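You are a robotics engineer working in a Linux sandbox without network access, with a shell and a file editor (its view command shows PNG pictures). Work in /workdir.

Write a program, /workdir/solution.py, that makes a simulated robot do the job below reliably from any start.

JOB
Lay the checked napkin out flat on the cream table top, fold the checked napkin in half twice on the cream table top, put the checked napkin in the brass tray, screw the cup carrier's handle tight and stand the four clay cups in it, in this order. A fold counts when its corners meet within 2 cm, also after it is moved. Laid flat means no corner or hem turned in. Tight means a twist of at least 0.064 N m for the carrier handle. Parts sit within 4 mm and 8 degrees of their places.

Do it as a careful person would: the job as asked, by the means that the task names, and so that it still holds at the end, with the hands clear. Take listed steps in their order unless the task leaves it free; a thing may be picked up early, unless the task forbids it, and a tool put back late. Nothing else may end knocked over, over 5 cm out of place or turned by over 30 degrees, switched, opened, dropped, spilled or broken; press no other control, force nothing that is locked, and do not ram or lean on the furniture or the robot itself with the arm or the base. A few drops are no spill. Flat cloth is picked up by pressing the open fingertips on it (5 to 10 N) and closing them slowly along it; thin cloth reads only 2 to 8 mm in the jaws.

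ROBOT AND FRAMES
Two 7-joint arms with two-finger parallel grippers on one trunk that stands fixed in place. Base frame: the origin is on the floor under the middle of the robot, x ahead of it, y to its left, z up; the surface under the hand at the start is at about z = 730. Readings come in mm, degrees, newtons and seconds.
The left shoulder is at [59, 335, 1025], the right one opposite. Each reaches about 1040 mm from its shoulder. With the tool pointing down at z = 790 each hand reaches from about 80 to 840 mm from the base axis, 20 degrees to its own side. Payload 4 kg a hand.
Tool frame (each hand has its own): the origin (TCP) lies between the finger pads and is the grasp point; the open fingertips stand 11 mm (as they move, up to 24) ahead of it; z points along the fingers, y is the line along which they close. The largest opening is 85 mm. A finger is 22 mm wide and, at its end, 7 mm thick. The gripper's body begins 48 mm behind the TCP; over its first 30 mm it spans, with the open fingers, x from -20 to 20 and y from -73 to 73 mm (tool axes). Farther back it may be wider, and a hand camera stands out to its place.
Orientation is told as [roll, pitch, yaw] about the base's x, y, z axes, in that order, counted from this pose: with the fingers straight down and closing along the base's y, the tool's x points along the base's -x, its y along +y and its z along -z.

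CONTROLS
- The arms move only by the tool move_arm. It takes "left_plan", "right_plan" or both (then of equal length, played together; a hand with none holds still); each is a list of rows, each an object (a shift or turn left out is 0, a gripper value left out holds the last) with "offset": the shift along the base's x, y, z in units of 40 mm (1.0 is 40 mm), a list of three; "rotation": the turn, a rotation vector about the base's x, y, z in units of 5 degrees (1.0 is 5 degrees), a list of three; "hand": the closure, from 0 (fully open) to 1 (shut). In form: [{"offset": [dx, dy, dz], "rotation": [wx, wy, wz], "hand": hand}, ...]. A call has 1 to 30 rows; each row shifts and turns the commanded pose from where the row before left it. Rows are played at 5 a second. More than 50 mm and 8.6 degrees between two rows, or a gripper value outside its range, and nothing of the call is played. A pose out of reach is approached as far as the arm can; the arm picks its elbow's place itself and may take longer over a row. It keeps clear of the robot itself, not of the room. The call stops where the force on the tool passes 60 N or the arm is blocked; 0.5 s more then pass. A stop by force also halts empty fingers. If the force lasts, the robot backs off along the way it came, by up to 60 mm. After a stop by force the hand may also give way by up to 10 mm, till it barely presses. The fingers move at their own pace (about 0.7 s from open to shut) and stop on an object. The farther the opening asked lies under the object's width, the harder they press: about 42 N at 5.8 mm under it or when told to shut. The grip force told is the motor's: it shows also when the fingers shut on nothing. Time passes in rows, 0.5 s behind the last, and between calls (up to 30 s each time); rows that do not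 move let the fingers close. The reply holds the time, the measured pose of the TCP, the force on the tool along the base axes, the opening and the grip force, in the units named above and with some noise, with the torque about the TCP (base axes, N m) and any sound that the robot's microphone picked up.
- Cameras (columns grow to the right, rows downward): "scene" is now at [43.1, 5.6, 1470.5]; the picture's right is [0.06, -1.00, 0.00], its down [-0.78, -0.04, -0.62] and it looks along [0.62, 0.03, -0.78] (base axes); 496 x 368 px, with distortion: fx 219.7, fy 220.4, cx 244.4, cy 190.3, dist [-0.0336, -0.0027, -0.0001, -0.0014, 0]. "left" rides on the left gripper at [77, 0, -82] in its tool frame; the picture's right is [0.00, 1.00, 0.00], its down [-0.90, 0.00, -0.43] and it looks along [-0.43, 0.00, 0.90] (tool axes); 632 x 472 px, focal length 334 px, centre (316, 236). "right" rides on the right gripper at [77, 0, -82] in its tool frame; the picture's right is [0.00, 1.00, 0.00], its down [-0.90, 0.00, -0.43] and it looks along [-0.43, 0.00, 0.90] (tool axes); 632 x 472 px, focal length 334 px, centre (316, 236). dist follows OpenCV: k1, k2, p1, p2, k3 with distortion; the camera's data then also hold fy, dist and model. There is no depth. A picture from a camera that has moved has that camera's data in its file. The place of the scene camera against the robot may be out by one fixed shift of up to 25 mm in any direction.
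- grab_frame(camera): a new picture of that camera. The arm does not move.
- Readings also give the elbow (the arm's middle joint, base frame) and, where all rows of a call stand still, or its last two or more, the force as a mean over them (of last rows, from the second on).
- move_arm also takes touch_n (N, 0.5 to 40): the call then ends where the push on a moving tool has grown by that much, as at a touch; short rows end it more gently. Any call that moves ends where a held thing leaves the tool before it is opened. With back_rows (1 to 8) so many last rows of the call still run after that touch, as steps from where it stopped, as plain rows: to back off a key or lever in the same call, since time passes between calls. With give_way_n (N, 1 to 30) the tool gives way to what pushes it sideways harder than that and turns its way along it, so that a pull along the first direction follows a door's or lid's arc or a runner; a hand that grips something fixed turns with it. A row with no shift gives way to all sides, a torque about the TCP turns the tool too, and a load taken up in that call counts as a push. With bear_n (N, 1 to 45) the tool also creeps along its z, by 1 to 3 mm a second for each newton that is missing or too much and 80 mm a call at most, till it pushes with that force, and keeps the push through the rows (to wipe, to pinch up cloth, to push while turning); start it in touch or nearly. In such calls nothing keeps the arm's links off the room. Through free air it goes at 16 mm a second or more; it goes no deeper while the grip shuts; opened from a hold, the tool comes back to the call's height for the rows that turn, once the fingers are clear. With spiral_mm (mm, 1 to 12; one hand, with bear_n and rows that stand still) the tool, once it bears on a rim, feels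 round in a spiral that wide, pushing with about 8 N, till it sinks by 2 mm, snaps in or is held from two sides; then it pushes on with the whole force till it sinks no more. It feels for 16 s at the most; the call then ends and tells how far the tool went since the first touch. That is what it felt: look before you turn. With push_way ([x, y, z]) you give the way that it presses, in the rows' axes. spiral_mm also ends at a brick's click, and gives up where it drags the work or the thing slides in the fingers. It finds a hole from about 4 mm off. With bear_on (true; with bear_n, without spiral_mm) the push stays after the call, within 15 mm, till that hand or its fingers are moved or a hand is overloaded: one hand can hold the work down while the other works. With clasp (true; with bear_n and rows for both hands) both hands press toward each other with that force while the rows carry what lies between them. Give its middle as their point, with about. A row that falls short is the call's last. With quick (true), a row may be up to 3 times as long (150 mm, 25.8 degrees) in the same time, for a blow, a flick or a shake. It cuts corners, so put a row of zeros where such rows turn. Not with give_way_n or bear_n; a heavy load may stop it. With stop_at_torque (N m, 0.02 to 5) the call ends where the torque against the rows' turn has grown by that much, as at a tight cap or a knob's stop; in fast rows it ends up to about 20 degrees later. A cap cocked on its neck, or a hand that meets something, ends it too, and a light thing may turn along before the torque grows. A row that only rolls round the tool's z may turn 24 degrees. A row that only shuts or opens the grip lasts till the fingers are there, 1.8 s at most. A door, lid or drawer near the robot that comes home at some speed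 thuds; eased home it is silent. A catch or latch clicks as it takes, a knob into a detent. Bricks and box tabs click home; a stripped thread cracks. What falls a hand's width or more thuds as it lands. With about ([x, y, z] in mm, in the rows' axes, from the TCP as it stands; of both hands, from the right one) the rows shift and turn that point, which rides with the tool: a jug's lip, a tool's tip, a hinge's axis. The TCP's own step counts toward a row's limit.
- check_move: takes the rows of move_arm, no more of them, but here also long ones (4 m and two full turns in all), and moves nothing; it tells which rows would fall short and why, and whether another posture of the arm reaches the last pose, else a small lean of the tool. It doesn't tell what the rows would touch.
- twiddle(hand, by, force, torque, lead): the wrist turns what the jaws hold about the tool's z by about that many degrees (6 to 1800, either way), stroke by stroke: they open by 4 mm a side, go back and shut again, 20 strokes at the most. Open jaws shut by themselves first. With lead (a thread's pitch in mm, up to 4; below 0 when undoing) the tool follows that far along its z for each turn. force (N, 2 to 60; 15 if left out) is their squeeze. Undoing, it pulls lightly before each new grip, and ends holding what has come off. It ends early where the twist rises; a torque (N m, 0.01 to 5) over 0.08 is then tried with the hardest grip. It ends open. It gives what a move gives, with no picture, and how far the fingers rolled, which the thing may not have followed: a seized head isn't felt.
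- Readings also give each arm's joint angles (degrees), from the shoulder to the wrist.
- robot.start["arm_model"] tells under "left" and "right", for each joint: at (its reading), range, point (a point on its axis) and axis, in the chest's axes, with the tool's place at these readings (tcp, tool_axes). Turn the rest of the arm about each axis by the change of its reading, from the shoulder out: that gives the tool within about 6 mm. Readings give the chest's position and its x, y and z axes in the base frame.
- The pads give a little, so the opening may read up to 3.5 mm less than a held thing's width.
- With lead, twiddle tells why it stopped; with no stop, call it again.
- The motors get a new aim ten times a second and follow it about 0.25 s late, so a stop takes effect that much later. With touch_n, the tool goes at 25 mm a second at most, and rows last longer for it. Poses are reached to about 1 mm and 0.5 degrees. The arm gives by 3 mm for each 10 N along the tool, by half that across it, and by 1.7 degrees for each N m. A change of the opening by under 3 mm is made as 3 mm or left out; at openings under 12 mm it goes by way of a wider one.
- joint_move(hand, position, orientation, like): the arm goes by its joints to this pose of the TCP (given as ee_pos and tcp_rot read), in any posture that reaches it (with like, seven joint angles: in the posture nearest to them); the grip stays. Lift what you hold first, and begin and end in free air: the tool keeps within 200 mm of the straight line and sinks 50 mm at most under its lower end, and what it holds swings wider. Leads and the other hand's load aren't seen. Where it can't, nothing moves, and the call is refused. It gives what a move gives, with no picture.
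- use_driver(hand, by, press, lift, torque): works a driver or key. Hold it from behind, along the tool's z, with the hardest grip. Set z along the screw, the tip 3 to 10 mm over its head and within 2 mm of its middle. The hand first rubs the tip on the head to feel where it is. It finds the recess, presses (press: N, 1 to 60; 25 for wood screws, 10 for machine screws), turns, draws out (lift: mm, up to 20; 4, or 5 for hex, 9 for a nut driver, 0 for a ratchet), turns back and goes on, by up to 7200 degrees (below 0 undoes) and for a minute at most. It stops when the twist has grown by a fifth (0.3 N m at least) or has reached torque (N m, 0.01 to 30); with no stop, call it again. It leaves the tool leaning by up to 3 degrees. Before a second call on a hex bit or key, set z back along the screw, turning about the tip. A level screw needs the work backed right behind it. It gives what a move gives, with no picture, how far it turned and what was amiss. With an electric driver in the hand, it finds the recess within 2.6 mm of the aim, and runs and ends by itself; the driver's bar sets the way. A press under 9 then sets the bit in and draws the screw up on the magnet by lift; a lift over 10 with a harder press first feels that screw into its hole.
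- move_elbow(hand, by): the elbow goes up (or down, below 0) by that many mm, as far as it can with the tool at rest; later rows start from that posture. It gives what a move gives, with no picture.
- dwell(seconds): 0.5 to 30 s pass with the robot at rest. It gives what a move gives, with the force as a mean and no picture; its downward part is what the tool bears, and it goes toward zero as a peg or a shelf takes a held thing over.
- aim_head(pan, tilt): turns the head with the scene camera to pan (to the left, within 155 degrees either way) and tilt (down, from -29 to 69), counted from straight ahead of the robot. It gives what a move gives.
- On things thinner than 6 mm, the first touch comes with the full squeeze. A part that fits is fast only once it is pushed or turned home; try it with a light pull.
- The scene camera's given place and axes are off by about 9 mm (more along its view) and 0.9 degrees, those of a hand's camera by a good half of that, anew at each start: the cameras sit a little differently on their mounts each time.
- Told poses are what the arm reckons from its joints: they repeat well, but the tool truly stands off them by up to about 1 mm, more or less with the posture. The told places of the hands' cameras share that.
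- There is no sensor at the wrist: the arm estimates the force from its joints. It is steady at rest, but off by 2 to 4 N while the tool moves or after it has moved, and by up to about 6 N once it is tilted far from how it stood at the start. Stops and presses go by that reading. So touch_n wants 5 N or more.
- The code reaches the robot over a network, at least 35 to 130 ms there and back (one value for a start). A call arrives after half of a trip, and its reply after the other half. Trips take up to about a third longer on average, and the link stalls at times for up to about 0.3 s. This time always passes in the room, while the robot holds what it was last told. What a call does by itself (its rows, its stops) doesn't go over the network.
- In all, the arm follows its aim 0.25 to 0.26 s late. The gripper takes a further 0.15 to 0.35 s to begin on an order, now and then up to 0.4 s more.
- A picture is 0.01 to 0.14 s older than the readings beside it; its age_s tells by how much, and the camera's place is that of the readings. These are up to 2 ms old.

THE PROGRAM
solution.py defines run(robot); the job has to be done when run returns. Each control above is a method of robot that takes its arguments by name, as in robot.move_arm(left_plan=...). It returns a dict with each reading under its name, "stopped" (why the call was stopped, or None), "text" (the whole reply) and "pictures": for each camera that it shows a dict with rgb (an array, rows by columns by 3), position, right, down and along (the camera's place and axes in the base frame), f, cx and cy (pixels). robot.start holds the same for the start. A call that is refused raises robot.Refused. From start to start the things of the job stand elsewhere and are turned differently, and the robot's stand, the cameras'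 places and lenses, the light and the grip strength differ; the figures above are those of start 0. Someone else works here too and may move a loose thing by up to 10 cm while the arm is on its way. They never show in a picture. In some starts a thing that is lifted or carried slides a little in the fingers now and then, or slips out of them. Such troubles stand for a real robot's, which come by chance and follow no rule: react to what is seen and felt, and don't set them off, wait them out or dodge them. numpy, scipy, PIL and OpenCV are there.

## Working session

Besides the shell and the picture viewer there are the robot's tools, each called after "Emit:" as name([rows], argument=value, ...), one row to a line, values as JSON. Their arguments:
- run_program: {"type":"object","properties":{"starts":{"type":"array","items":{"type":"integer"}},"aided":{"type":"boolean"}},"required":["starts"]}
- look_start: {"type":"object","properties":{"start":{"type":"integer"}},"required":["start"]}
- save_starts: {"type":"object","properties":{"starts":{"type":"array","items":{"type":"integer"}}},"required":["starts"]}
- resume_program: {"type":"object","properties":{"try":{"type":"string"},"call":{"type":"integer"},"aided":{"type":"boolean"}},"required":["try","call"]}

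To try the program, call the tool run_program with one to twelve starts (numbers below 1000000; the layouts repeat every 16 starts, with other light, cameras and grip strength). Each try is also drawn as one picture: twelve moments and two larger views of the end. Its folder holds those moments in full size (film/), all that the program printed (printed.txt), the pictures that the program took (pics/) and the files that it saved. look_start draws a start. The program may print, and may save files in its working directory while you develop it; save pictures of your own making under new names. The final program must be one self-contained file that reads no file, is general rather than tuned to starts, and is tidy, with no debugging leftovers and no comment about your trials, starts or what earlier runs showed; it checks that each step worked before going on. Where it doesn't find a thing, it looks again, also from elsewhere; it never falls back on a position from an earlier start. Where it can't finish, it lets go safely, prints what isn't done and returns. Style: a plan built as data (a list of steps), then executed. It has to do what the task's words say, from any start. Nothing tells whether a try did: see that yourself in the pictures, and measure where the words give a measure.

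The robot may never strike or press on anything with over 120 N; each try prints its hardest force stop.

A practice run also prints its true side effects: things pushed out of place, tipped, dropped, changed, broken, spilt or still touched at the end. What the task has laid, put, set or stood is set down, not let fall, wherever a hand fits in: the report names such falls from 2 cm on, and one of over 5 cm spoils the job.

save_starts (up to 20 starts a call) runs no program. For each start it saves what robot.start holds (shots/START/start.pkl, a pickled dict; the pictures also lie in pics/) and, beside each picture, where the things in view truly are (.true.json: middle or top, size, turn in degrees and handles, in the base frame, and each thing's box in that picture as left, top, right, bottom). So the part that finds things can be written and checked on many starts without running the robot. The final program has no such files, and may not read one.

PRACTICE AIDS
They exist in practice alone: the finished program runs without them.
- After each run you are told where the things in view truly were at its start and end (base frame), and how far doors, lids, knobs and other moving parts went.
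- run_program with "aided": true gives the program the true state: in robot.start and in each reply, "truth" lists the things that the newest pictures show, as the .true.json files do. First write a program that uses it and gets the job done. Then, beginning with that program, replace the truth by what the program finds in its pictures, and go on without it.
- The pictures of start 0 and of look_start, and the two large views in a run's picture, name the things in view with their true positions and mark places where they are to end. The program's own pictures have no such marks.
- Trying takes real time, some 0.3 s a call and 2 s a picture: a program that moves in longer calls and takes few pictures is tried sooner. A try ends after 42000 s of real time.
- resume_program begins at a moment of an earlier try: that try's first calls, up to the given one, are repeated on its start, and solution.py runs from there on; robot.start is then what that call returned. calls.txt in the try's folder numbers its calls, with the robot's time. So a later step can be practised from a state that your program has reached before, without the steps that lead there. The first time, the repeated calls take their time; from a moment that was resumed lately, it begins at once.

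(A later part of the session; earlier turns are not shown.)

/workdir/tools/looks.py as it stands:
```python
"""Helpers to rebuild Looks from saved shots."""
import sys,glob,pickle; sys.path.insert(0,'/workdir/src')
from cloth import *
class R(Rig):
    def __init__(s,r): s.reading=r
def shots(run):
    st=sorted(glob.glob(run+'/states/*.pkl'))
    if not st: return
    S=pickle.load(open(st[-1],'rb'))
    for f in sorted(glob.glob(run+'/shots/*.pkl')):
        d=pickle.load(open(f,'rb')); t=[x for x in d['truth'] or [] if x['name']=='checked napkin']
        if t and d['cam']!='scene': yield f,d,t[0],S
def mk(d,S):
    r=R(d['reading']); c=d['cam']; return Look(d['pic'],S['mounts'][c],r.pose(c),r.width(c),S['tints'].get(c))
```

```bash
cd /workdir; cat src/carrier.py
```

```text
from scipy.optimize import linear_sum_assignment

from cell import *

# --- The carrier, its handle and the cups ---
THREAD_START, THREAD_PITCH = 37.0, 1.0
STROKE_YAW, STROKE, MOST_STROKES = 225.0, 130.0, 20
SEATING_TWIST, TIGHT_TWIST = 0.06, 0.15     # N m
NEAREST_CARRIER, SLANT, IMPOSSIBLE = 366.0, 41.0, -100.0


@dataclass(frozen=True)
class Grip:
    """How the left hand takes a kind of thing: the grip's height over the thing's foot, how far
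    the fingertips go beyond that, the opening, the width when held, and the leans that will do."""
    height: float
    depth: float
    opening: float
    width: float
    leans: tuple

    def pose(self, foot, yaw, lean):
        pose = Pose(foot + self.height * UP, yaw, lean * heading(yaw), self.opening)
        return pose.shifted(self.depth * pose.axes()[:, 2])

    def holds(self, rig):
        return abs(rig.width(LEFT) - self.width) < 4.5


BY_STUD = Grip(CARRIER_TOP + 5, 0.0, 30.0, 6.0, (0, 6, -6))
BY_KNOB = Grip(KNOB_MIDDLE, 12.0, 50.0, 2 * HANDLE_RADIUS, (0, -6, -12, 12))
BY_RIM = Grip(CUP_HEIGHT - 2, TCP_TO_TIP, 72.0, 2 * CUP_RADIUS - 2, (0, 6, 12, 18, 24, -6, -12, -18))


def ease(cell, pose, but):
    """How easily the left arm takes the pose. Its elbow swings out toward the wall as the wrist rolls clockwise."""
    joints = posture(LEFT, pose)
    if not joints or abs(joints[6]) > 160:
        return IMPOSSIBLE
    swivel, lift = np.radians(joints[:2])
    elbow = SHOULDER[LEFT][1] - UPPER_ARM * np.sin(lift) * np.sin(swivel) + 0.6 * joints[6]
    room = min(cell.clearance(pose, pose.width, but), cell.wall() - 78 - elbow)
    return min(room, 14) - abs(joints[6]) / 40 - np.linalg.norm(pose.lean) / 8 if room > 2 else IMPOSSIBLE


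def best_yaw(cell, grip, foot, lean, but):
    """The ease of the best pose to hold a thing at that foot with that lean, and the pose."""
    poses = [grip.pose(foot, yaw, lean) for yaw in range(0, 360, 10)]
    return max(((ease(cell, pose, but), pose) for pose in poses), key=lambda option: option[0])


def plan_transfer(cell, grip, sources, targets):
    """Shares the targets out among the sources; returns the easiest pair with its two poses."""
    but = sources[0] if len(sources) == 1 else None
    picks = [[best_yaw(cell, grip, foot, lean, foot) for lean in grip.leans] for foot in sources]
    places = [[best_yaw(cell, grip, foot, lean, but) for lean in grip.leans] for foot in targets]
    worths = np.array([[[a[0] + b[0] for a, b in zip(pick, place)] for place in places] for pick in picks])
    i, j = max(zip(*linear_sum_assignment(worths.max(2), maximize=True)), key=lambda pair: worths[pair].max())
    pick, place = (poses[worths[i, j].argmax()][1] for poses in (picks[i], places[j]))
    if worths[i, j].max() < IMPOSSIBLE / 2:
        raise Trouble(f"there is no room for the hand at {np.round(sources[i][:2]).tolist()}")
    return sources[i], targets[j], pick, place.but(width=None)


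def above(pose, mm):
    return {LEFT: reachable(LEFT, pose.shifted(mm * UP))}


def take(cell, grip, foot, pose, finder):
    """Grips the thing at that foot, after a last look by the finder. Returns the pose that holds it."""
    rig = cell.rig
    cell.travel(above(pose, 70))
    found = finder(cell.look(LEFT))
    if found is None or apart(found, foot) > 9:
        raise Trouble("it does not stand where it was seen")
    pose = pose.shifted(at_height(found - foot, 0))
    rig.reach(Leg(above(pose, 45)), Leg({LEFT: pose}, speed=100), Leg({LEFT: pose.but(width=SHUT)}))
    if not grip.holds(rig):
        let_off(cell, grip)
        raise Trouble("it is not in the jaws")
    return pose.but(width=None)


def let_off(cell, grip, rise=70):
    pose = cell.rig.pose(LEFT).but(width=grip.opening - 2)
    cell.rig.move(Leg({LEFT: pose}), Leg({LEFT: pose}, rows=2), Leg(above(pose, rise), speed=160))


def lower(cell, pose):
    """Lowers the held thing till it bears on something; returns how far above the pose that was."""
    if not cell.rig.move(Leg({LEFT: pose.shifted(-12 * UP)}, speed=25), touch_n=5):
        return -np.inf
    return cell.rig.pose(LEFT).tip[2] - pose.tip[2]


def put_back(cell, grip, pick):
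    """Stands the thing, if it is still held, where it was taken."""
    if grip.holds(cell.rig):
        cell.travel(above(pick, 25), over=pick.tip[2] + 170)
        lower(cell, pick)
        let_off(cell, grip)


def plan_righting(cell, shape, height, middle, yaw):
    """The grip for a lying thing, that far from its foot, and the poses to pick it,
    to lay it on a free spot, to take it there at a slant and to hold it upright."""
    radius = np.interp(height, *shape.T)
    swing = 90 - np.degrees(np.arctan((shape[-1, 1] - shape[0, 1]) / shape[-1, 0]))
    grip = Grip(radius, min(radius - 8.5, 12), 2 * radius + 20, 2 * radius + 1, (0, 12, -12, 24, -24))
    point = middle + (height - shape[-1, 0] / 2) * heading(yaw)
    worth, way, lean = max((ease(cell, grip.pose(point, yaw + 90 + 90 * way, lean), None), way, lean)
                           for way in (1, -1) for lean in grip.leans)
    options = [[grip.pose(spot, turn, lean), grip.pose(spot, turn, way * SLANT),
                grip.pose(spot + (height - radius) * UP, turn, way * (SLANT - swing))]
               for spot in (cell.at(x, y) for x in (-160, -100) for y in (-40, 30)) for turn in range(0, 360, 15)]
    worths = [sum(ease(cell, pose, None) for pose in poses) for poses in options]
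    if min(worth, max(worths)) < IMPOSSIBLE / 2:
        raise Trouble("there is no room for the hand at the thing that lies on its side")
    return grip, grip.pose(point, yaw + 90 + 90 * way, lean), *options[np.argmax(worths)]


def stand_up(cell, shape, height, near):
    """Stands the thing that lies near that point on its foot; returns where."""
    rig = cell.rig
    middle, yaw = cell.search("the fallen thing", lambda look: find_lying(look, cell.table, shape, cell.things()), LEFT, near, 320)
    grip, pick, laid, slanted, upright = plan_righting(cell, shape, height, middle, yaw)
    take(cell, grip, middle, pick, lambda look: middle)
    cell.travel(above(laid.but(width=None), 12))
    lower(cell, laid.but(width=None))
    rig.reach(Leg({LEFT: laid}), Leg({LEFT: laid}, rows=2), Leg({LEFT: slanted}), Leg({LEFT: slanted.but(width=SHUT)}))
    slanted, upright = slanted.but(width=None), upright.but(width=None)
    rig.reach(Leg(above(slanted, height + 10), speed=150), Leg(above(upright, 20)))
    if not grip.holds(rig) or abs(lower(cell, upright)) > 12:
        raise Trouble("the fallen thing does not stand on its foot")
    free = rig.pose(LEFT).but(width=grip.opening)
    rig.reach(Leg({LEFT: free}), Leg({LEFT: free}, rows=3), Leg({LEFT: free.shifted(-45 * free.axes()[:, 2])}, speed=120),
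              Leg({LEFT: Pose(at_height(free.tip, CLEAR_Z), free.yaw)}))
    return at_height(upright.tip - grip.depth * upright.axes()[:, 2], TABLE_Z)


def see_carrier(cell):
    """Finds the carrier; True if its handle stands on it."""
    cell.carrier = cell.search("the carrier", lambda look: find_carrier(look, cell.table), LEFT,
                               cell.carrier[0] + [30, -70, CARRIER_TOP], 340, {RIGHT: cell.resting(RIGHT)})
    foot = cell.carrier[0] + THREAD_START * UP
    mounted = shows_foot(cell.last_look, foot)
    cell.handle = foot if mounted else cell.handle
    return mounted


def draw_carrier(cell):
    """Slides the carrier a little where the wall or the arm's own shoulder would be too near for the hand."""
    cell.travel({LEFT: looking(LEFT, cell.at(-60, 270), 500), RIGHT: cell.resting(RIGHT)})
    cell.note_standing(cell.look(LEFT))
    mounted = see_carrier(cell)
    middle, yaw = cell.carrier
    shift = np.clip(middle, [NEAREST_CARRIER, -np.inf, 0], [np.inf, cell.wall() - WALL_ROOM + 4, np.inf]) - middle
    if np.linalg.norm(shift) < 8:
        return
    grip, foot = (BY_KNOB, cell.handle) if mounted else (BY_STUD, middle)
    _, _, pick, _ = plan_transfer(cell, grip, [foot], [foot + shift])
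    pick = take(cell, grip, foot, pick, lambda look: (follow_carrier(look, cell.carrier) or [None])[0])
    cell.rig.reach(Leg({LEFT: pick.shifted(shift)}, speed=60), Leg({LEFT: pick.shifted(shift)}))
    let_off(cell, grip)
    cell.carrier = (middle + shift, yaw)
    see_carrier(cell)
    if apart(cell.carrier[0], middle + shift) > 10:
        raise Trouble("the carrier has not come along")


def see_handle(cell):
    """Finds the loose handle, and stands it up if it has fallen."""
    def note(look):
        cell.handle = find_handle(look, cell.table)
        return [None] if cell.handle is not None else find_lying(look, cell.table, HANDLE_SHAPE, cell.things())

    near = cell.at(0, 220) if cell.handle is None else at_height(cell.handle, TABLE_Z)
    for _ in range(3):
        lying = cell.search("the handle", note, LEFT, near - [110, 0, 0], 420)[0]
        if lying is None:
            return
        near = stand_up(cell, HANDLE_SHAPE, KNOB_MIDDLE, lying)
    raise Trouble("the handle does not stay upright")


def set_handle(cell):
    """Stands the handle on the carrier's stud."""
    if see_carrier(cell):
        return
    see_handle(cell)
    foot, _, pick, place = plan_transfer(cell, BY_KNOB, [cell.handle], [cell.carrier[0] + THREAD_START * UP])
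    pick = take(cell, BY_KNOB, foot, pick, lambda look: find_handle(look, cell.table))
    try:
        cell.travel(above(place, 18), over=pick.tip[2] + CUP_HEIGHT + 20)
        carrier = follow_carrier(cell.look(LEFT), cell.carrier)
        if not carrier or not BY_KNOB.holds(cell.rig):
            raise Trouble("the handle is not over the stud")
        place, cell.carrier = place.shifted(carrier[0] - cell.carrier[0]), carrier
        cell.rig.reach(Leg(above(place, 15), rows=2))
        if lower(cell, place) > 5:
            cell.rig.call("move_arm", left_plan=[{}] * 5, bear_n=8, spiral_mm=6, push_way=[0, 0, -1])
        cell.look(LEFT)
        if abs(cell.rig.pose(LEFT).tip[2] - place.tip[2]) > 4:
            raise Trouble("the handle does not go onto the stud")
    except Trouble:
        put_back(cell, BY_KNOB, pick)
        raise
    cell.handle = at_height(cell.carrier[0] + cell.rig.pose(LEFT).tip - place.tip, TABLE_Z + THREAD_START)
    let_off(cell, BY_KNOB, 0)


def twist_borne(cell):
    """Turns the handle on a little, pressing the carrier onto the table; returns the twist that it then bears."""
    rig = cell.rig
    rig.call("move_arm", left_plan=[{"hand": 1.0}])
    loaded = rig.call("move_arm", left_plan=[{}] * 2 + [{"rotation": [0, 0, -0.3]}] * 4, bear_n=4)["left_wrist_torque"][2]
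    return loaded - rig.call("move_arm", left_plan=[{"hand": closure(BY_KNOB.width + 14)}])["left_wrist_torque"][2]


def tighten(cell):
    """Turns the handle in short strokes, which keep the elbow off the wall, till it bears a good twist."""
    rig = cell.rig
    start = BY_KNOB.pose(cell.handle, STROKE_YAW, 0).but(width=BY_KNOB.width + 14)
    if apart(rig.pose(LEFT).tip, start.tip) > 10:
        cell.travel(above(start, 50))
    for _ in range(MOST_STROKES):
        rig.reach(Leg({LEFT: start}))
        stopped = rig.call("twiddle", hand=LEFT, by=STROKE, lead=THREAD_PITCH, torque=SEATING_TWIST)["stopped"]
        if stopped and twist_borne(cell) > TIGHT_TWIST:
            return let_off(cell, BY_KNOB)
    raise Trouble("the handle does not come tight")


def holes(cell):
    middle, yaw = cell.carrier
    return [middle + HOLE_OUT * heading(yaw + angle) + CUP_SEAT * UP for angle in (45, 135, 225, 315)]


def see_cups(cell):
    """Finds all four cups upright, or else returns where one lies on its side, after a second look from above it."""
    def note(look):
        cell.carrier = follow_carrier(look, cell.carrier) or find_carrier(look, cell.table) or cell.carrier
        cell.handle = cell.carrier[0] + THREAD_START * UP
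        cell.note_cups(look, [hole for hole in holes(cell) if hole_filled(look, hole)]
                       + [cup for cup in find_cups(look, cell.table) if apart(cup, cell.carrier[0]) > CARRIER_HALF + 20])
        return [None] if len(cell.cups) == 4 else find_lying(look, cell.table, CUP_SHAPE, cell.things())

    middle = at_height(np.mean(cell.cups + 2 * [cell.carrier[0]], axis=0), TABLE_Z)
    cell.cups, cell.fallen = [], []
    lying = cell.search("one of the cups", note, LEFT, middle, 480)[0]
    return lying if lying is None else cell.search("one of the cups", note, LEFT, lying, 340)[0]


def loose_cups(cell):
    return [cup for cup in cell.cups if cup[2] < TABLE_Z + 1]


def stand_cup(cell):
    """Stands one of the loose cups in one of the empty holes."""
    empty = [hole for hole in holes(cell) if all(apart(cup, hole) > 20 for cup in cell.cups)]
    foot, hole, pick, place = plan_transfer(cell, BY_RIM, loose_cups(cell), empty)
    pick = take(cell, BY_RIM, foot, pick, lambda look: follow_cup(look, foot))
    try:
        cell.travel(above(place, 36), over=pick.tip[2] + THREAD_START + HANDLE_HEIGHT + 12)
        cell.carrier = follow_carrier(cell.look(LEFT), cell.carrier) or cell.carrier
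        if not BY_RIM.holds(cell.rig):
            raise Trouble("the cup has slipped out of the hand")
        planned, hole = hole, min(holes(cell), key=lambda other: apart(other, hole))
        place = place.shifted(hole - planned)
        cell.rig.reach(Leg(above(place, 33)))
        if not -8 < lower(cell, place) < 14:
            raise Trouble("the cup does not go into its hole")
    except Trouble:
        put_back(cell, BY_RIM, pick)
        raise
    let_off(cell, BY_RIM)
    cell.cups = [hole if cup is foot else cup for cup in cell.cups]


def stand_cups(cell):
    """Goes on till a look shows all four cups in the carrier. Cups that crowd a fallen one are taken before it."""
    for _ in range(5):
        lying = see_cups(cell)
        if lying is None and not loose_cups(cell):
            return
        if lying is not None and all(apart(cup, lying) > 110 for cup in loose_cups(cell)):
            cell.cups.append(stand_up(cell, CUP_SHAPE, 44, lying))
            continue
        cell.fallen = [] if lying is None else [column(lying, 36, 2 * CUP_RADIUS)]
        while loose_cups(cell):
            stand_cup(cell)
    raise Trouble("a cup does not stay in the carrier")
```

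```bash
cd /workdir; cat src/devjob.py src/dev2.py tools/shots.py tools/ears.py tools/ed.py; for s in 812 822 823; do echo == $s; cut -c1-200 runs/092_start$s/log.txt | grep -v '^   ' | tail -n 70; done
```

```text
"""Runs the plan with logging (aided)."""
from devcar import *
import job
TOP=[0,3]; LIMIT=[5400]
def nap_after(n,c,*a,**k):
    d=c.rig; t=d.truth.get('checked napkin',[None])[0]; save(c)
    if time.time()-d.t0>LIMIT[0]: raise SystemError('dev time limit')
    o=f"[{d.n}] nap {n.spread:.2f} s{r0(side_lengths(n.quadrangle()))} b{r0(n.blunt())}"
    if n.spread>.85: q=[x.tip for x in n.four_corners()]; o+=f" tips {apart(q[0],q[2]):.0f}/{apart(q[1],q[3]):.0f}"
    if n.spread<.35: o+=f" notch {n.notch():.1f} box{r0(side_lengths(n.box())[:2])} est {n.gap(2):.1f}"
    elif is_folded(n,1): o+=f" est {n.gap(1):.1f}"
    if t:
        k=np.array(t['own_corners']); D=lambda i,j:round(np.linalg.norm(k[i]-k[j])); g=sorted(D(i,j) for i,j in combinations(range(4),2))
        if g[-1]<70: o+=f" | GAP {g[-1]} {[r0((k[i]-[*k.mean(0)[:2],730])*[1,-1,1]) for i in ORDER]}"
        elif g[1]<40:
            f=sorted(range(4),key=lambda i:-k[i,0]); up=lambda p:sorted(p,key=lambda i:i in TOP); a,b=up(f[:2]),up(f[2:])
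            o+=f" | top-bot far{a}{r0(k[a[1]]-k[a[0]])} near{b}{r0(k[b[1]]-k[b[0]])} len {D(a[0],b[0])}/{D(a[1],b[1])}"
        elif t['lies_open']>.9: o+=f" | {t['lies_open']} diag {D(0,2)}/{D(1,3)} {r0(k-c.table)}"; TOP[:]=np.argsort(k[:,0])[2:].tolist()
        else: o+=f" | {t['lies_open']}"
    log(o)
import devrun
devrun.NAP=nap_after
BANDS=devrun.BANDS
def ts(look,point,way,band=12.0):
    v=find.to_stripe(look,point,way,band)
    if band in (2,3,9): BANDS.append(round(v,1))
    return v
cloth.to_stripe=ts
RIG=[]
def stack(c,tag,flat=False):
    d=c.rig; d.pic(RIGHT); k=d.corners()-at_height(d.pose(RIGHT).tip,730)
    q=np.c_[k[:,0],-k[:,1],k[:,2]]; g=max(np.linalg.norm(a-b) for a,b in combinations(k,2))
    o=sorted(range(4),key=lambda i:(q[i,0]>0,(i in TOP)!=(q[i,0]<0))) if flat else ORDER
    ORDER[:]=o
    log(f'   [{d.n}] {tag} w{d.width(LEFT)}/{d.width(RIGHT)}','' if flat else f'gap {g:.0f}',*[f'{n}{r0(q[i])}' for n,i in zip('ABCD',o)])
ORDER=[0,1,2,3]
def before_drape(c,yaws,*a):
    if yaws==(180,0): stack(c,'held',True)
def before_stand(c,poses,nudge=None):
    if c.folds: stack(c,'laid')
    else:
        c.rig.pic(RIGHT); k=c.rig.corners(); log('   strip held m',r0([k[i,1]-min((k[j] for j in range(4) if j not in TOP),key=lambda q:abs(q[0]-k[i,0]))[1] for i in sorted(TOP,key=lambda i:-k[i,0])]))
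wrapf(cloth,'drape',None,before_drape)
wrapf(cloth,'let_stand',None,before_stand)
wrapf(cloth,'next_stroke',lambda r,c:log('   stroke',r and (round(r[1],1),[round(azimuth(k.inward)) for k in r[0].values()]),WR[-2:]) or WR.clear())
WR=[]
wrapf(cloth,'wrinkled_by',lambda r,*a:WR.append(round(r,1)))
def scoop_after(r,c): log('   scoop',*c.rig.grips[-5:]); c.rig.grips.clear(); stack(c,'scooped')
scoop_after.always=1
wrapf(cloth,'scoop',scoop_after)
def logged(f):
    def g(c):
        f(c); save(c); log(f"[{c.rig.n}] t={c.rig.reading['time_s']:.0f} rt={time.time()-c.rig.t0:.0f} done {f.__name__}") if f.__name__ in LOUD else None
    return g
LOUD={'survey','lay_flat','fold_first','fold_second','put_in_tray','loosen','park_tray','return_tray','set_handle','tighten','stand_cups'}
def go(c,first='calibrate',last='clear_hands',skip=()):
    RIG[:]=[c.rig]
    names=[s.action.__name__ for s in job.PLAN]
    plan=[s for s in job.PLAN[:names.index(last)+1] if s.action.__name__ not in skip]
    W={s.action:logged(s.action) for s in plan}; begun=[False]
    def gate(f):
        def g(c):
            begun[0]|=f.__name__==first
            if begun[0]: W[f](c)
        return g
    G={f:gate(f) for f in W}
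    try: job.execute(c,[replace(s,action=G[s.action],resume=s.resume and (lambda c,r=s.resume:G[r(c)])) for s in plan])
    except SystemError as e: log(e)
    log('elbow room',round(c.wall()-c.rig.maxelbow))
"""Development rig: logs calls, saves pictures with truth."""
import json, os, time, pickle
import numpy as np
from motion import *
def startno(): return int(os.getcwd().split('start')[-1].split('_')[0])
class DevRig(Rig):
    def __init__(s,robot):
        super().__init__(robot); s.n=0; s.maxelbow=0; s.tw=[]; s.grips=[]; s.truth={}; s.t0=time.time(); s.take(robot.start)
        if 'left_ee_pos' not in s.reading: s.call('dwell',seconds=0.5)
    def take(s,r):
        by={}
        for t in r.get('truth') or []: by.setdefault(t['name'],[]).append(t)
        s.truth.update(by)
    def call(s,control,**k):
        r=super().call(control,**k); s.n+=1; s.take(r)
        if s.n>4: s.maxelbow=max(s.maxelbow,s.reading['left_elbow'][1])
        if control=='move_arm' and any(p[-1].get('hand')==1.0 and len(p)<3 for q,p in k.items() if q.endswith('_plan')): s.grips.append(f"{r['time_s']%100:.1f}:"+'/'.join(f"{r[a+'_width']},{r[a+'_grasp_force']:.0f},{r[a+'_wrist_force'][2]:.0f}" for a in(LEFT,RIGHT)))
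        if control=='twiddle': s.tw.append(round(r['fingers rolled']))
        if r.get('stopped') and 'as was asked' not in r['stopped'] and 'torque asked' not in r['stopped']: print('  stopped:',r['stopped'][:150])
        for cam,p in r.get('pictures',{}).items():
            os.makedirs('shots',exist_ok=True)
            pickle.dump({'pic':p,'cam':cam,'truth':r.get('truth'),'reading':{k:v for k,v in s.reading.items() if k not in('pictures','text','truth','arm_model')}},open(f'shots/{s.n:03d}_{cam}.pkl','wb'))
        return r
    def move(s,*legs,**k):
        st=super().move(*legs,**k)
        off=max(np.linalg.norm(s.pose(a).tip-g.tip) for a,g in legs[-1].goals.items())
        if st and 'left the tool' in st: print('  SLIP at',[np.round(s.pose(a).tip).tolist() for a in legs[-1].goals],s.n)
        elif off>10 and not k: print('  SHORT by',round(off),[l[:300] for l in s.reading['text'].split('\n') if not l.startswith(('left_','right_','chest','head','time_s','truth'))][:3],[np.round(s.pose(a).tip).tolist() for a in(LEFT,RIGHT)],s.reading['left_joint angles'])
        return st
    def pic(s,cam): return s.call('grab_frame',camera=cam)['pictures'][cam]
    def thing(s,name): return s.truth[name][0]
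    def corners(s): return np.array(s.thing('checked napkin')['own_corners'])
    def show(s,tag,arms=(LEFT,RIGHT),nap=True):
        o=f"[{s.n}] t={s.reading['time_s']} rt={time.time()-s.t0:.0f} {tag}:"
        for a in arms:
            p=s.pose(a); r=s.reading
            o+=f" {a[0].upper()}{np.round(p.tip).astype(int).tolist()} y{p.yaw:.0f} l{np.linalg.norm(p.lean):.0f} w{r[a+'_width']} F{np.round(r[a+'_wrist_force']).astype(int).tolist()} j3={r[a+'_joint angles'][2]:.0f} ey={r[a+'_elbow'][1]:.0f}"
        if nap: o+=f" nap{s.corners().astype(int).tolist()} {s.thing('checked napkin')['lies_open']}"
        print(o.replace(', ',','))
import sys,glob,pickle,cv2,numpy as np
# usage: shots.py cols width [crop=x0,y0,x1,y1] run:n,n ...
cols,w=int(sys.argv[1]),int(sys.argv[2]); ims=[]; crop=None
for a in sys.argv[3:]:
    if a.startswith('crop='): crop=[int(v) for v in a[5:].split(',')]; continue
    run,_,ns=a.partition(':'); run=glob.glob(f'/workdir/runs/{run}*')[0]
    for f in ([glob.glob(f'{run}/shots/{int(n):03d}_*')[0] for n in ns.split(',')] if ns else sorted(glob.glob(run+'/shots/*'))):
        im=pickle.load(open(f,'rb'))['pic']['rgb'][...,::-1]
        if crop: im=im[crop[1]:crop[3],crop[0]:crop[2]]
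        h=int(w*im.shape[0]/im.shape[1]) if not ims else ims[0].shape[0]
        im=cv2.resize((255*(im/255)**.8).astype('u1'),(w,h),interpolation=cv2.INTER_CUBIC if w>im.shape[1] else cv2.INTER_AREA)
        cv2.putText(im,run.split('/')[-1][:3]+' '+f.split('/')[-1][:-4],(4,14),0,.45,(0,255,255),1); ims.append(im)
while len(ims)%cols: ims.append(ims[0]*0)
cv2.imwrite('/workdir/viz/a.png',np.vstack([np.hstack(ims[i:i+cols]) for i in range(0,len(ims),cols)]))
import sys; sys.path.insert(0,'/workdir/tools')
from looks import *
ims=[]
for a in sys.argv[2:]:
    run,ci,ns=a.split(':'); run=glob.glob(f'/workdir/runs/{run}*')[0]; S=pickle.load(open(run+'/state.pkl','rb'))
    for n in ns.split(','):
        d=pickle.load(open(glob.glob(f'{run}/shots/{int(n):03d}_*')[0],'rb')); look=mk(d,S)
        k=np.array([t for t in d['truth'] if t['name']=='checked napkin'][0]['own_corners']); c=k[int(ci)]
        g=np.mgrid[55:-55:-.3,55:-55:-.3].transpose(1,2,0); P=np.dstack([g+c[:2],np.full(g.shape[:2],733.)])
        im=np.ascontiguousarray((255*(np.nan_to_num(sample(look.rgb,look.project(P),0))/255)**.7)[...,::-1].astype('u1'))
        cv2.circle(im,(183,183),3,(255,255,0),-1); cv2.putText(im,f'{run[-3:]} {n} z{c[2]-730:.0f}',(4,16),0,.55,(0,255,255),1); ims.append(im)
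cols=int(sys.argv[1])
while len(ims)%cols: ims.append(ims[0]*0)
cv2.imwrite('/workdir/viz/a.png',np.vstack([np.hstack(ims[i:i+cols]) for i in range(0,len(ims),cols)]))
import re
def sub(path,a,b,n=1):
    s=open(path).read(); assert s.count(a)>=1,(path,a); open(path,'w').write(s.replace(a,b,n))
def subf(path,name,new):
    s=open(path).read(); r=re.compile(r'^def '+name+r'\(.*?(?=^def |^@|^class |\Z)',re.S|re.M); assert r.search(s),name
    last=r.search(s).end()==len(s)
    open(path,'w').write(r.sub(lambda m:(new.strip('\n')+('\n' if last else '\n\n\n')) if new else '',s,1))
== 812
[8] t=22 rt=52 done survey
[8] t=22 rt=52 done loosen
[14] t=34 rt=85 done park_tray
[16] nap 0.17 s[131,157,84,207] b[21,0,0,11] notch 40.7 box[126,219] est 32.8 | 0.18
[29] nap 0.56 s[213,405,274,208] b[50,10,12,28] | 0.57
[42] nap 0.92 s[329,327,315,316] b[5,7,6,7] tips 444/447 | 0.93 diag 457/455 [[-291,41,2],[-296,-286,5],[32,-283,1],[13,48,1]]
[50] nap 0.97 s[332,331,326,327] b[5,5,5,5] tips 460/457 | 0.98 diag 467/470 [[-304,41,2],[-300,-291,5],[34,-281,1],[19,54,1]]
[50] t=118 rt=1460 done lay_flat
[63] nap 0.48 s[332,161,332,162] b[4,6,3,3] est 14.8 | top-bot far[0,3][-3,-5,0] near[1,2][-3,-5,0] len 335/335
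[63] t=147 rt=1859 done fold_first
[79] nap 0.26 s[177,181,168,164] b[1,14,3,1] notch 24.3 box[182,179] est 33.7 | GAP 40 [[-9,13,4],[-5,1,2],[16,-18,5],[-1,5,7]]
Could not fold the napkin in half again: its corners do not meet.
[82] nap 0.26 s[175,180,167,163] b[2,14,5,3] notch 24.0 box[179,179] est 32.4 | GAP 40 [[-9,13,4],[-5,1,2],[16,-18,5],[-1,5,7]]
[84] t=190 rt=2201 done park_tray
[86] nap 0.26 s[172,180,167,163] b[2,14,4,4] notch 24.4 box[178,179] est 32.0 | GAP 40 [[-9,13,4],[-5,1,2],[16,-18,5],[-1,5,7]]
[106] nap 0.40 s[144,299,142,339] b[7,7,6,15] | top-bot far[1,3][9,281,-13] near[0,2][-1,-258,16] len 254/286
[118] nap 0.45 s[165,317,144,333] b[5,9,2,1] | top-bot far[1,2][-23,-12,-6] near[0,3][33,9,2] len 304/320
[131] nap 0.44 s[161,325,139,335] b[3,11,5,4] | top-bot far[1,3][0,320,11] near[0,2][13,-326,-1] len 314/334
[143] nap 0.48 s[185,307,141,355] b[15,1,1,8] | 0.49
[156] nap 0.53 s[197,317,334,378] b[11,5,1,200] | 0.54
[169] nap 0.61 s[348,318,6,443] b[37,10,6,11] | 0.62
[182] nap 0.86 s[321,291,328,300] b[6,5,3,6] tips 437/440 | 0.88
Could not lay the napkin out flat: the napkin does not lie flat.
[185] nap 0.86 s[321,291,328,300] b[6,5,3,5] tips 438/441 | 0.88
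[195] nap 0.35 s[45,446,434,126] b[11,7,114,15] notch 0.0 box[362,170] est 109.3 | 0.36
[195] t=462 rt=5746 done loosen
[197] t=465 rt=5757 done park_tray
Could not lay the napkin out flat: the napkin cannot be found.
[210] nap 0.35 s[32,457,436,125] b[11,8,114,16] notch 0.0 box[362,170] est 109.8 | 0.36
[221] nap 0.29 s[532,194,472,167] b[44,568,374,12] notch 0.0 box[371,157] est 107.7 | 0.3
[221] t=507 rt=6032 done loosen
[223] t=510 rt=6038 done park_tray
Could not lay the napkin out flat: the napkin cannot be found.
[240] nap 0.29 s[556,342,131,160] b[42,167,12,12] notch 0.0 box[371,157] est 107.8 | 0.3
[251] nap 0.27 s[204,676,349,175] b[30,228,111,2] notch 0.0 box[335,160] est 91.1 | 0.28
[251] t=554 rt=6280 done loosen
[253] t=557 rt=6288 done park_tray
Could not lay the napkin out flat: the napkin cannot be found.
Not done: lay the napkin out flat; fold the napkin in half; fold the napkin in half again; draw the tray up; put the napkin in the tray; slide the tray back to its place; make room round the carrier; 
elbow room 158
== 822
[8] t=22 rt=52 done survey
[8] t=22 rt=52 done loosen
[14] t=34 rt=88 done park_tray
[16] nap 0.16 s[85,223,101,220] b[14,5,19,5] notch 13.8 box[101,233] est 15.8 | 0.17
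[29] nap 0.39 s[89,412,228,252] b[11,3,29,1] | 0.41
[42] nap 0.94 s[325,329,320,320] b[2,6,5,5] tips 448/461 | 0.95 diag 471/458 [[-300,45,7],[-295,-288,2],[38,-283,1],[18,46,1]]
[50] nap 0.94 s[325,333,320,320] b[2,6,3,5] tips 451/463 | 0.95 diag 474/461 [[-300,45,7],[-296,-288,2],[38,-287,1],[19,49,1]]
[58] nap 0.95 s[327,332,321,322] b[2,6,3,3] tips 452/465 | 0.96 diag 475/461 [[-302,46,8],[-297,-287,2],[37,-286,1],[19,49,1]]
[66] nap 0.95 s[328,333,321,322] b[1,5,3,4] tips 453/465 | 0.96 diag 475/463 [[-302,46,7],[-297,-287,2],[38,-285,1],[19,51,1]]
[74] nap 0.97 s[330,334,328,326] b[0,4,4,1] tips 461/466 | 0.98 diag 475/471 [[-306,46,7],[-298,-289,2],[39,-281,1],[23,56,1]]
[82] nap 0.98 s[329,333,331,328] b[1,2,3,2] tips 465/465 | 0.99 diag 475/474 [[-307,45,6],[-297,-290,2],[40,-279,1],[26,57,1]]
[82] t=167 rt=1423 done lay_flat
[95] nap 0.48 s[334,162,333,158] b[3,3,1,1] est 13.9 | top-bot far[0,3][-3,-1,1] near[1,2][-2,-3,0] len 338/337
[95] t=194 rt=1809 done fold_first
[111] nap 0.25 s[172,168,169,166] b[0,7,1,8] notch 11.4 box[174,171] est 20.7 | GAP 20 [[-7,6,1],[-3,0,2],[9,-6,2],[2,1,4]]
Could not fold the napkin in half again: its corners do not meet.
[114] nap 0.25 s[170,168,167,165] b[2,8,1,8] notch 13.2 box[173,169] est 20.1 | GAP 20 [[-7,6,1],[-3,0,2],[9,-6,2],[2,1,4]]
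[116] t=238 rt=2181 done park_tray
[122] nap 0.25 s[167,169,166,166] b[3,7,1,8] notch 12.8 box[172,171] est 20.2 | GAP 20 [[-7,6,1],[-3,0,2],[9,-6,2],[2,1,4]]
[141] nap 0.40 s[336,349,55,234] b[17,39,1,25] | 0.41
[154] nap 0.90 s[319,332,325,297] b[14,6,12,1] tips 424/449 | 0.91 diag 459/405 [[9,-314,1],[-284,-237,12],[-292,32,6],[29,20,1]]
[166] nap 0.93 s[320,324,324,325] b[22,2,4,3] tips 435/453 | 0.94 diag 467/418 [[52,-274,8],[-248,-236,23],[-275,59,2],[54,53,3]]
  stopped: stopped in row 15 (right hand): the held thing left the tool; the commanded pose is now the measured one
  SLIP at [[449.0, 89.0, 1066.0], [452.0, -200.0, 1065.0]] 173
Taking the napkin again: the arm was stopped: stopped in row 15 (right hand): the held thing left the tool; the commanded pose is now the measured one.
[178] nap 0.27 s[294,269,129,159] b[18,58,7,20] notch 26.6 box[284,172] est 82.4 | 0.28
[190] nap 0.35 s[108,263,210,409] b[16,17,56,12] notch 0.0 box[169,410] est 133.0 | 0.36
[202] nap 0.84 s[274,306,325,329] b[23,6,11,5] | 0.84
Taking the napkin again: the jaws have not caught the napkin.
[211] nap 0.82 s[275,302,325,316] b[21,10,4,1] | 0.83
Could not lay the napkin out flat: the napkin does not lie flat.
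[214] nap 0.82 s[277,302,324,316] b[20,12,4,1] | 0.83
[225] nap 0.27 s[320,131,407,71] b[7,8,66,4] notch 27.8 box[418,135] est 130.9 | 0.28
[225] t=498 rt=5155 done loosen
[227] t=501 rt=5163 done park_tray
Could not lay the napkin out flat: the napkin cannot be found.
[240] nap 0.27 s[319,129,407,72] b[8,7,65,4] notch 27.3 box[417,134] est 130.1 | 0.28
[250] nap 0.25 s[221,180,281,148] b[0,21,23,13] notch 0.0 box[353,151] est 95.7 | 0.26
[250] t=538 rt=5402 done loosen
[252] t=540 rt=5410 done park_tray
Could not lay the napkin out flat: the napkin cannot be found.
[265] nap 0.24 s[213,190,284,147] b[1,19,25,12] notch 0.0 box[353,151] est 95.8 | 0.26
[277] nap 0.22 s[352,227,142,134] b[4,63,12,19] notch 22.4 box[304,152] est 80.7 | 0.23
[277] t=585 rt=5823 done loosen
[279] t=588 rt=5832 done park_tray
Could not lay the napkin out flat: the napkin cannot be found.
Not done: lay the napkin out flat; fold the napkin in half; fold the napkin in half again; draw the tray up; put the napkin in the tray; slide the tray back to its place; make room round the carrier; 
elbow room 188
== 823
[6] t=20 rt=50 done survey
[6] t=20 rt=50 done loosen
[12] t=32 rt=89 done park_tray
[14] nap 0.19 s[115,212,113,237] b[32,16,28,4] notch 3.0 box[122,245] est 28.1 | 0.2
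[27] nap 0.27 s[148,262,182,154] b[8,3,10,3] notch 10.9 box[200,273] est 84.3 | 0.29
[40] nap 0.69 s[262,276,332,269] b[25,35,13,15] | 0.7
[53] nap 0.92 s[321,316,323,328] b[6,1,16,8] tips 435/457 | 0.94 diag 469/425 [[52,-271,10],[40,20,1],[-271,69,4],[-274,-266,3]]
[65] nap 0.90 s[302,331,325,315] b[2,4,21,3] tips 428/456 | 0.91 diag 472/413 [[30,-292,8],[14,8,1],[-296,49,5],[-299,-261,1]]
Taking the napkin again: the jaws have not caught the napkin.
[74] nap 0.90 s[296,326,326,324] b[3,1,23,5] tips 425/467 | 0.91 diag 472/411 [[34,-291,11],[13,8,1],[-293,49,5],[-291,-269,1]]
[87] nap 0.89 s[310,314,307,333] b[3,0,16,5] tips 423/452 | 0.9
[99] nap 0.92 s[319,332,321,317] b[4,3,23,2] tips 426/461 | 0.93 diag 471/420 [[29,-293,9],[6,12,1],[-296,48,4],[-294,-282,2]]
Could not lay the napkin out flat: the napkin does not lie flat.
[103] nap 0.92 s[318,332,321,317] b[3,3,22,3] tips 427/461 | 0.93 diag 471/420 [[29,-293,9],[6,12,1],[-296,48,4],[-294,-282,2]]
[113] nap 0.27 s[378,136,297,117] b[27,52,2,4] notch 0.0 box[371,137] est 97.5 | 0.28
[113] t=279 rt=2853 done loosen
[115] t=282 rt=2860 done park_tray
Could not lay the napkin out flat: the napkin cannot be found.
[128] nap 0.27 s[378,134,300,118] b[28,51,3,5] notch 0.0 box[371,136] est 97.1 | 0.28
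[140] nap 0.27 s[311,112,288,151] b[27,15,6,11] notch 12.2 box[356,141] est 97.2 | 0.29
[140] t=328 rt=3218 done loosen
[142] t=332 rt=3228 done park_tray
Could not lay the napkin out flat: the napkin cannot be found.
[155] nap 0.27 s[315,116,285,151] b[28,18,5,10] notch 11.9 box[356,141] est 97.2 | 0.29
[167] nap 0.25 s[327,93,313,129] b[21,8,1,14] notch 1.8 box[384,118] est 95.5 | 0.26
[167] t=379 rt=3679 done loosen
[169] t=382 rt=3689 done park_tray
Could not lay the napkin out flat: the napkin cannot be found.
Not done: lay the napkin out flat; fold the napkin in half; fold the napkin in half again; draw the tray up; put the napkin in the tray; slide the tray back to its place; make room round the carrier; 
elbow room 197
```

```bash
cd /workdir; cat tools/looks.py; python3 tools/ears.py 4 092_start823:3:53,65,87,99 092_start822:3:154,166,202 092_start822:1:166; cp viz/a.png viz/ears.png; python3 tools/shots.py 3 520 092_start823:40,53,65 092_start822:154,166,202
```

```text
"""Helpers to rebuild Looks from saved shots."""
import sys,glob,pickle; sys.path.insert(0,'/workdir/src')
from cloth import *
class R(Rig):
    def __init__(s,r): s.reading=r
def shots(run):
    st=sorted(glob.glob(run+'/states/*.pkl'))
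    if not st: return
    S=pickle.load(open(st[-1],'rb'))
    for f in sorted(glob.glob(run+'/shots/*.pkl')):
        d=pickle.load(open(f,'rb')); t=[x for x in d['truth'] or [] if x['name']=='checked napkin']
        if t and d['cam']!='scene': yield f,d,t[0],S
def mk(d,S):
    r=R(d['reading']); c=d['cam']; return Look(d['pic'],S['mounts'][c],r.pose(c),r.width(c),S['tints'].get(c))
```

View /workdir/viz/ears.png

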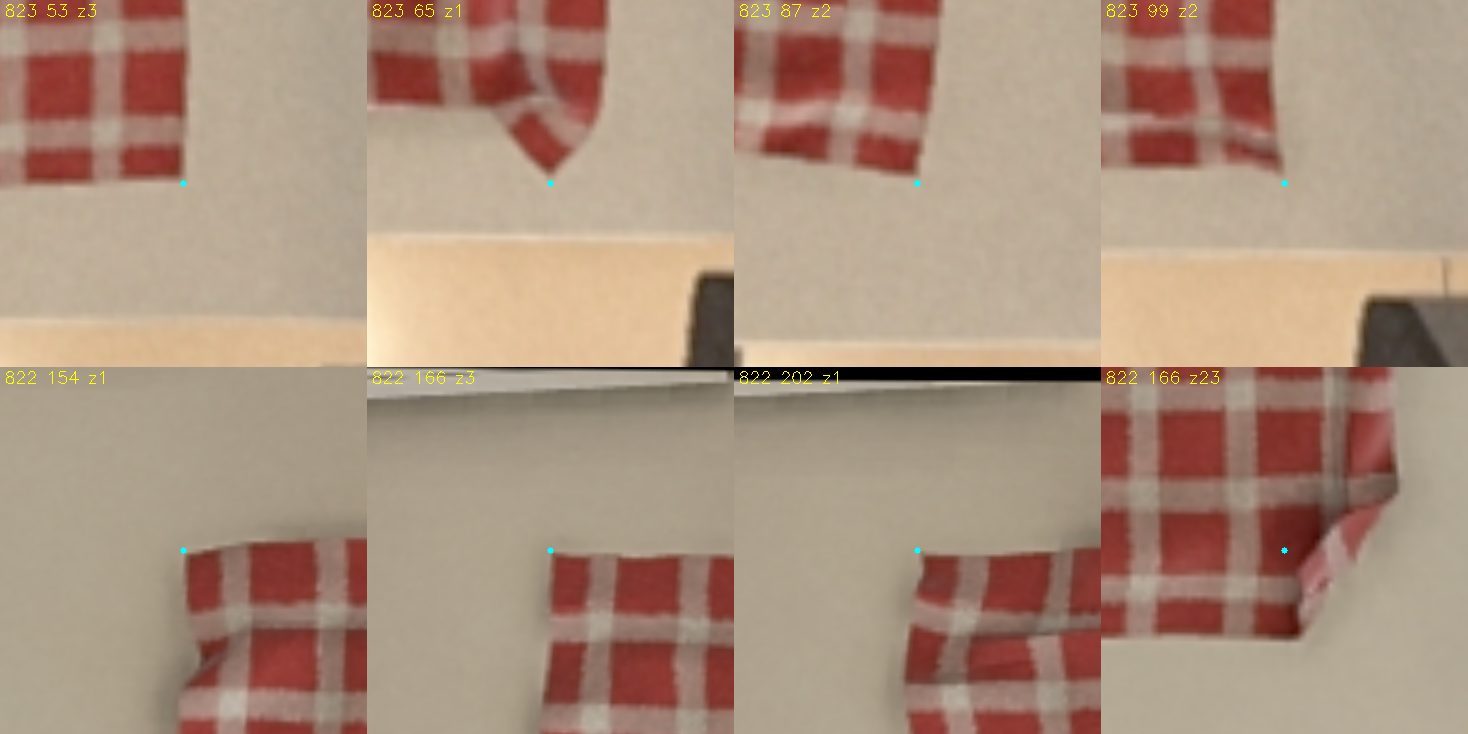

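View /workdir/viz/a.png

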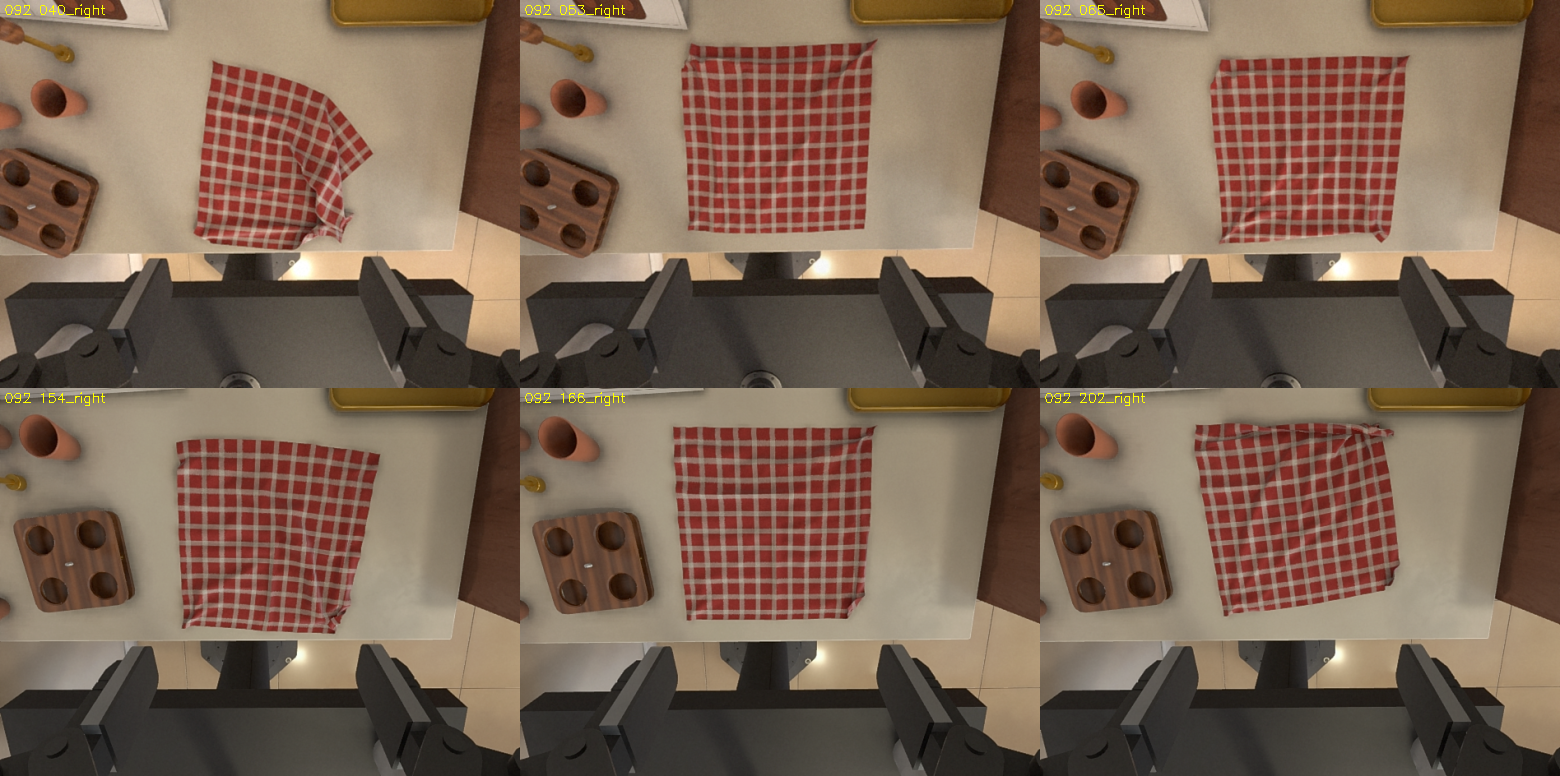

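```bash
cd /workdir; for r in runs/088_start6* runs/092_start8*; do echo "$(basename $r) $(grep -m1 ' held w' $r/log.txt | cut -c1-110) || $(grep -m1 -o 'GAP.*' $r/log.txt)"; done; grep -n '' runs/092_start812/log.txt | sed -n 8,32p | cut -c1-220
```

```text
088_start600  || 
088_start601    [84] held w1.9/3.0  A[-139,31,1] B[-151,14,1] C[148,15,2] D[152,22,7] || GAP 26 [[-12,11,1],[4,-9,4],[4,-8,5],[4,5,10]]
088_start602    [79] held w2.2/2.2  A[-147,24,5] B[-151,20,1] C[151,9,1] D[150,25,2] || GAP 27 [[-6,6,1],[2,-4,4],[6,-14,4],[-1,12,3]]
088_start603    [85] held w2.5/2.5  A[-149,23,5] B[-150,26,1] C[152,22,6] D[151,25,7] || GAP 20 [[-8,2,1],[-4,3,4],[8,-9,4],[2,3,8]]
088_start604    [79] held w2.1/2.1  A[-149,23,5] B[-152,21,1] C[154,17,7] D[148,27,12] || GAP 19 [[-8,2,1],[1,-4,5],[8,-6,6],[-2,7,12]]
088_start605    [102] held w2.5/2.5  A[-151,24,6] B[-142,15,4] C[148,26,1] D[148,25,4] || GAP 17 [[-2,5,2],[-5,-7,3],[3,2,11],[5,1,14]]
088_start606    [92] held w2.5/2.5  A[-150,22,7] B[-152,23,1] C[148,20,6] D[146,22,14] || GAP 16 [[-4,2,2],[1,2,8],[4,-4,5],[0,0,17]]
088_start607    [69] held w2.4/2.4  A[-150,23,5] B[-152,20,1] C[150,21,1] D[152,25,7] || GAP 15 [[-5,3,1],[-1,-1,4],[2,-3,5],[5,2,12]]
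088_start608    [82] held w2.4/2.4  A[-149,22,5] B[-148,25,7] C[155,21,6] D[149,23,10] || GAP 21 [[-8,4,2],[0,0,3],[8,-4,14],[0,0,16]]
088_start609    [85] held w2.3/2.3  A[-149,24,3] B[-152,19,2] C[151,21,1] D[152,24,3] || GAP 11 [[-6,2,1],[0,-3,2],[2,-1,3],[4,3,7]]
088_start610    [69] held w2.4/2.4  A[-150,21,3] B[-159,15,2] C[150,26,3] D[149,29,7] || GAP 17 [[-8,0,1],[7,-6,3],[3,0,3],[-1,7,11]]
088_start611    [85] held w2.0/2.4  A[-149,22,4] B[-150,19,1] C[150,24,1] D[148,27,8] || GAP 13 [[-4,-2,1],[-1,-2,4],[4,0,6],[1,4,11]]
092_start812    [71] held w2.5/2.0  A[-151,25,3] B[-149,18,4] C[157,11,2] D[150,19,1] || GAP 40 [[-9,13,4],[-5,1,2],[16,-18,5],[-1,5,7]]
092_start813    [85] held w2.0/2.4  A[-151,22,5] B[-157,19,1] C[149,24,1] D[149,26,2] || GAP 14 [[-9,1,1],[3,-3,3],[2,1,5],[4,2,6]]
092_start814    [69] held w1.9/2.6  A[-149,20,3] B[-152,18,1] C[151,19,1] D[150,23,6] || GAP 12 [[-5,-1,1],[-1,0,2],[3,-1,4],[2,3,10]]
092_start815    [81] held w2.5/2.5  A[-150,21,6] B[-153,20,1] C[147,21,7] D[150,24,8] || GAP 15 [[-7,3,1],[2,0,4],[1,-3,10],[3,1,12]]
092_start816    [88] held w2.3/2.3  A[-151,18,12] B[-157,11,2] C[148,18,1] D[150,22,6] || GAP 21 [[-7,4,2],[5,-11,6],[3,-2,4],[0,9,12]]
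092_start817    [85] held w2.4/2.4  A[-149,21,7] B[-154,18,2] C[151,25,3] D[150,27,9] || GAP 15 [[-7,3,1],[2,0,2],[3,-3,7],[1,0,13]]
092_start818    [128] held w2.9/2.4  A[-149,21,7] B[-150,26,2] C[152,23,5] D[143,20,4] || GAP 11 [[-2,-3,1],[2,1,3],[6,1,8],[-6,1,8]]
092_start819    [122] held w2.4/2.4  A[-149,22,5] B[-151,21,1] C[147,23,1] D[146,27,8] || GAP 13 [[-4,2,1],[-2,1,4],[2,-4,1],[4,1,11]]
092_start820    [96] held w2.3/2.3  A[-150,23,6] B[-149,20,2] C[155,18,10] D[151,23,5] || GAP 19 [[-5,6,1],[-2,1,2],[6,-6,11],[2,0,7]]
092_start821    [99] held w2.6/2.3  A[-144,18,5] B[-156,15,1] C[150,20,4] D[152,24,8] || GAP 17 [[-8,-2,0],[4,-6,2],[2,0,5],[1,9,9]]
092_start822    [103] held w2.3/2.3  A[-150,21,1] B[-152,16,1] C[157,20,3] D[151,23,5] || GAP 20 [[-7,6,1],[-3,0,2],[9,-6,2],[2,1,4]]
092_start823  || 
8:   pinch l[37,58] y35 l0  r[-198,-111] y173 l0  86.8:2.5,7,7/2.0,8,8 88.6:2.0,42,3/1.7,42,-1
9:   laid -1 298 rt1375
10:[42] nap 0.92 s[329,327,315,316] b[5,7,6,7] tips 444/447 | 0.93 diag 457/455 [[-291,41,2],[-296,-286,5],[32,-283,1],[13,48,1]]
11:   stroke (10.5,[46,-131]) [6.3,4.3]
12:[50] nap 0.97 s[332,331,326,327] b[5,5,5,5] tips 460/457 | 0.98 diag 467/470 [[-304,41,2],[-300,-291,5],[34,-281,1],[19,54,1]]
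13:   stroke None [2.4,0.2]
14:[50] t=118 rt=1460 done lay_flat
15:   aim l[-2.7,0.8] r[-2.8,-3.8] [-1.3,-1.3]
16:   pinch l[-149,37] y273 l0  r[-134,-278] y273 l0  30.8:2.5,16,9/2.5,11,9 32.6:2.0,42,-1/2.0,42,-1
17:   strip held m [-5,-6]
18:[63] nap 0.48 s[332,161,332,162] b[4,6,3,3] est 14.8 | top-bot far[0,3][-3,-5,0] near[1,2][-3,-5,0] len 335/335
19:[63] t=147 rt=1859 done fold_first
20:   aim l[-0.8,0.4] r[0.6,-3.9] [0.0,-0.3]
21:   pinch l[-124,-7] y270 l0  r[-123,-139] y90 l0  60.1:2.5,40,9/3.1,6,10 62.1:2.5,40,9/2.0,42,0
22:   [71] held w2.5/2.0  A[-151,25,3] B[-149,18,4] C[157,11,2] D[150,19,1]
23:   [74] laid w2.5/2.0 gap 40 A[143,31,4] B[146,19,2] C[168,0,5] D[150,23,7]
24:[79] nap 0.26 s[177,181,168,164] b[1,14,3,1] notch 24.3 box[182,179] est 33.7 | GAP 40 [[-9,13,4],[-5,1,2],[16,-18,5],[-1,5,7]]
25:Could not fold the napkin in half again: its corners do not meet.
26:[82] nap 0.26 s[175,180,167,163] b[2,14,5,3] notch 24.0 box[179,179] est 32.4 | GAP 40 [[-9,13,4],[-5,1,2],[16,-18,5],[-1,5,7]]
27:[84] t=190 rt=2201 done park_tray
28:[86] nap 0.26 s[172,180,167,163] b[2,14,4,4] notch 24.4 box[178,179] est 32.0 | GAP 40 [[-9,13,4],[-5,1,2],[16,-18,5],[-1,5,7]]
29:   pinch l[54,-175] y298 l24  8.4:2.5,7,5/84.8,0,-2 10.2:1.7,42,1/84.8,0,-2
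30:   pinch r[54,-175] y165 l0  24.6:1.7,42,-1/2.5,6,6 27.4:1.7,41,-1/1.7,42,2
31:   laid 1 252 rt2818
32:[106] nap 0.40 s[144,299,142,339] b[7,7,6,15] | top-bot far[1,3][9,281,-13] near[0,2][-1,-258,16] len 254/286
```

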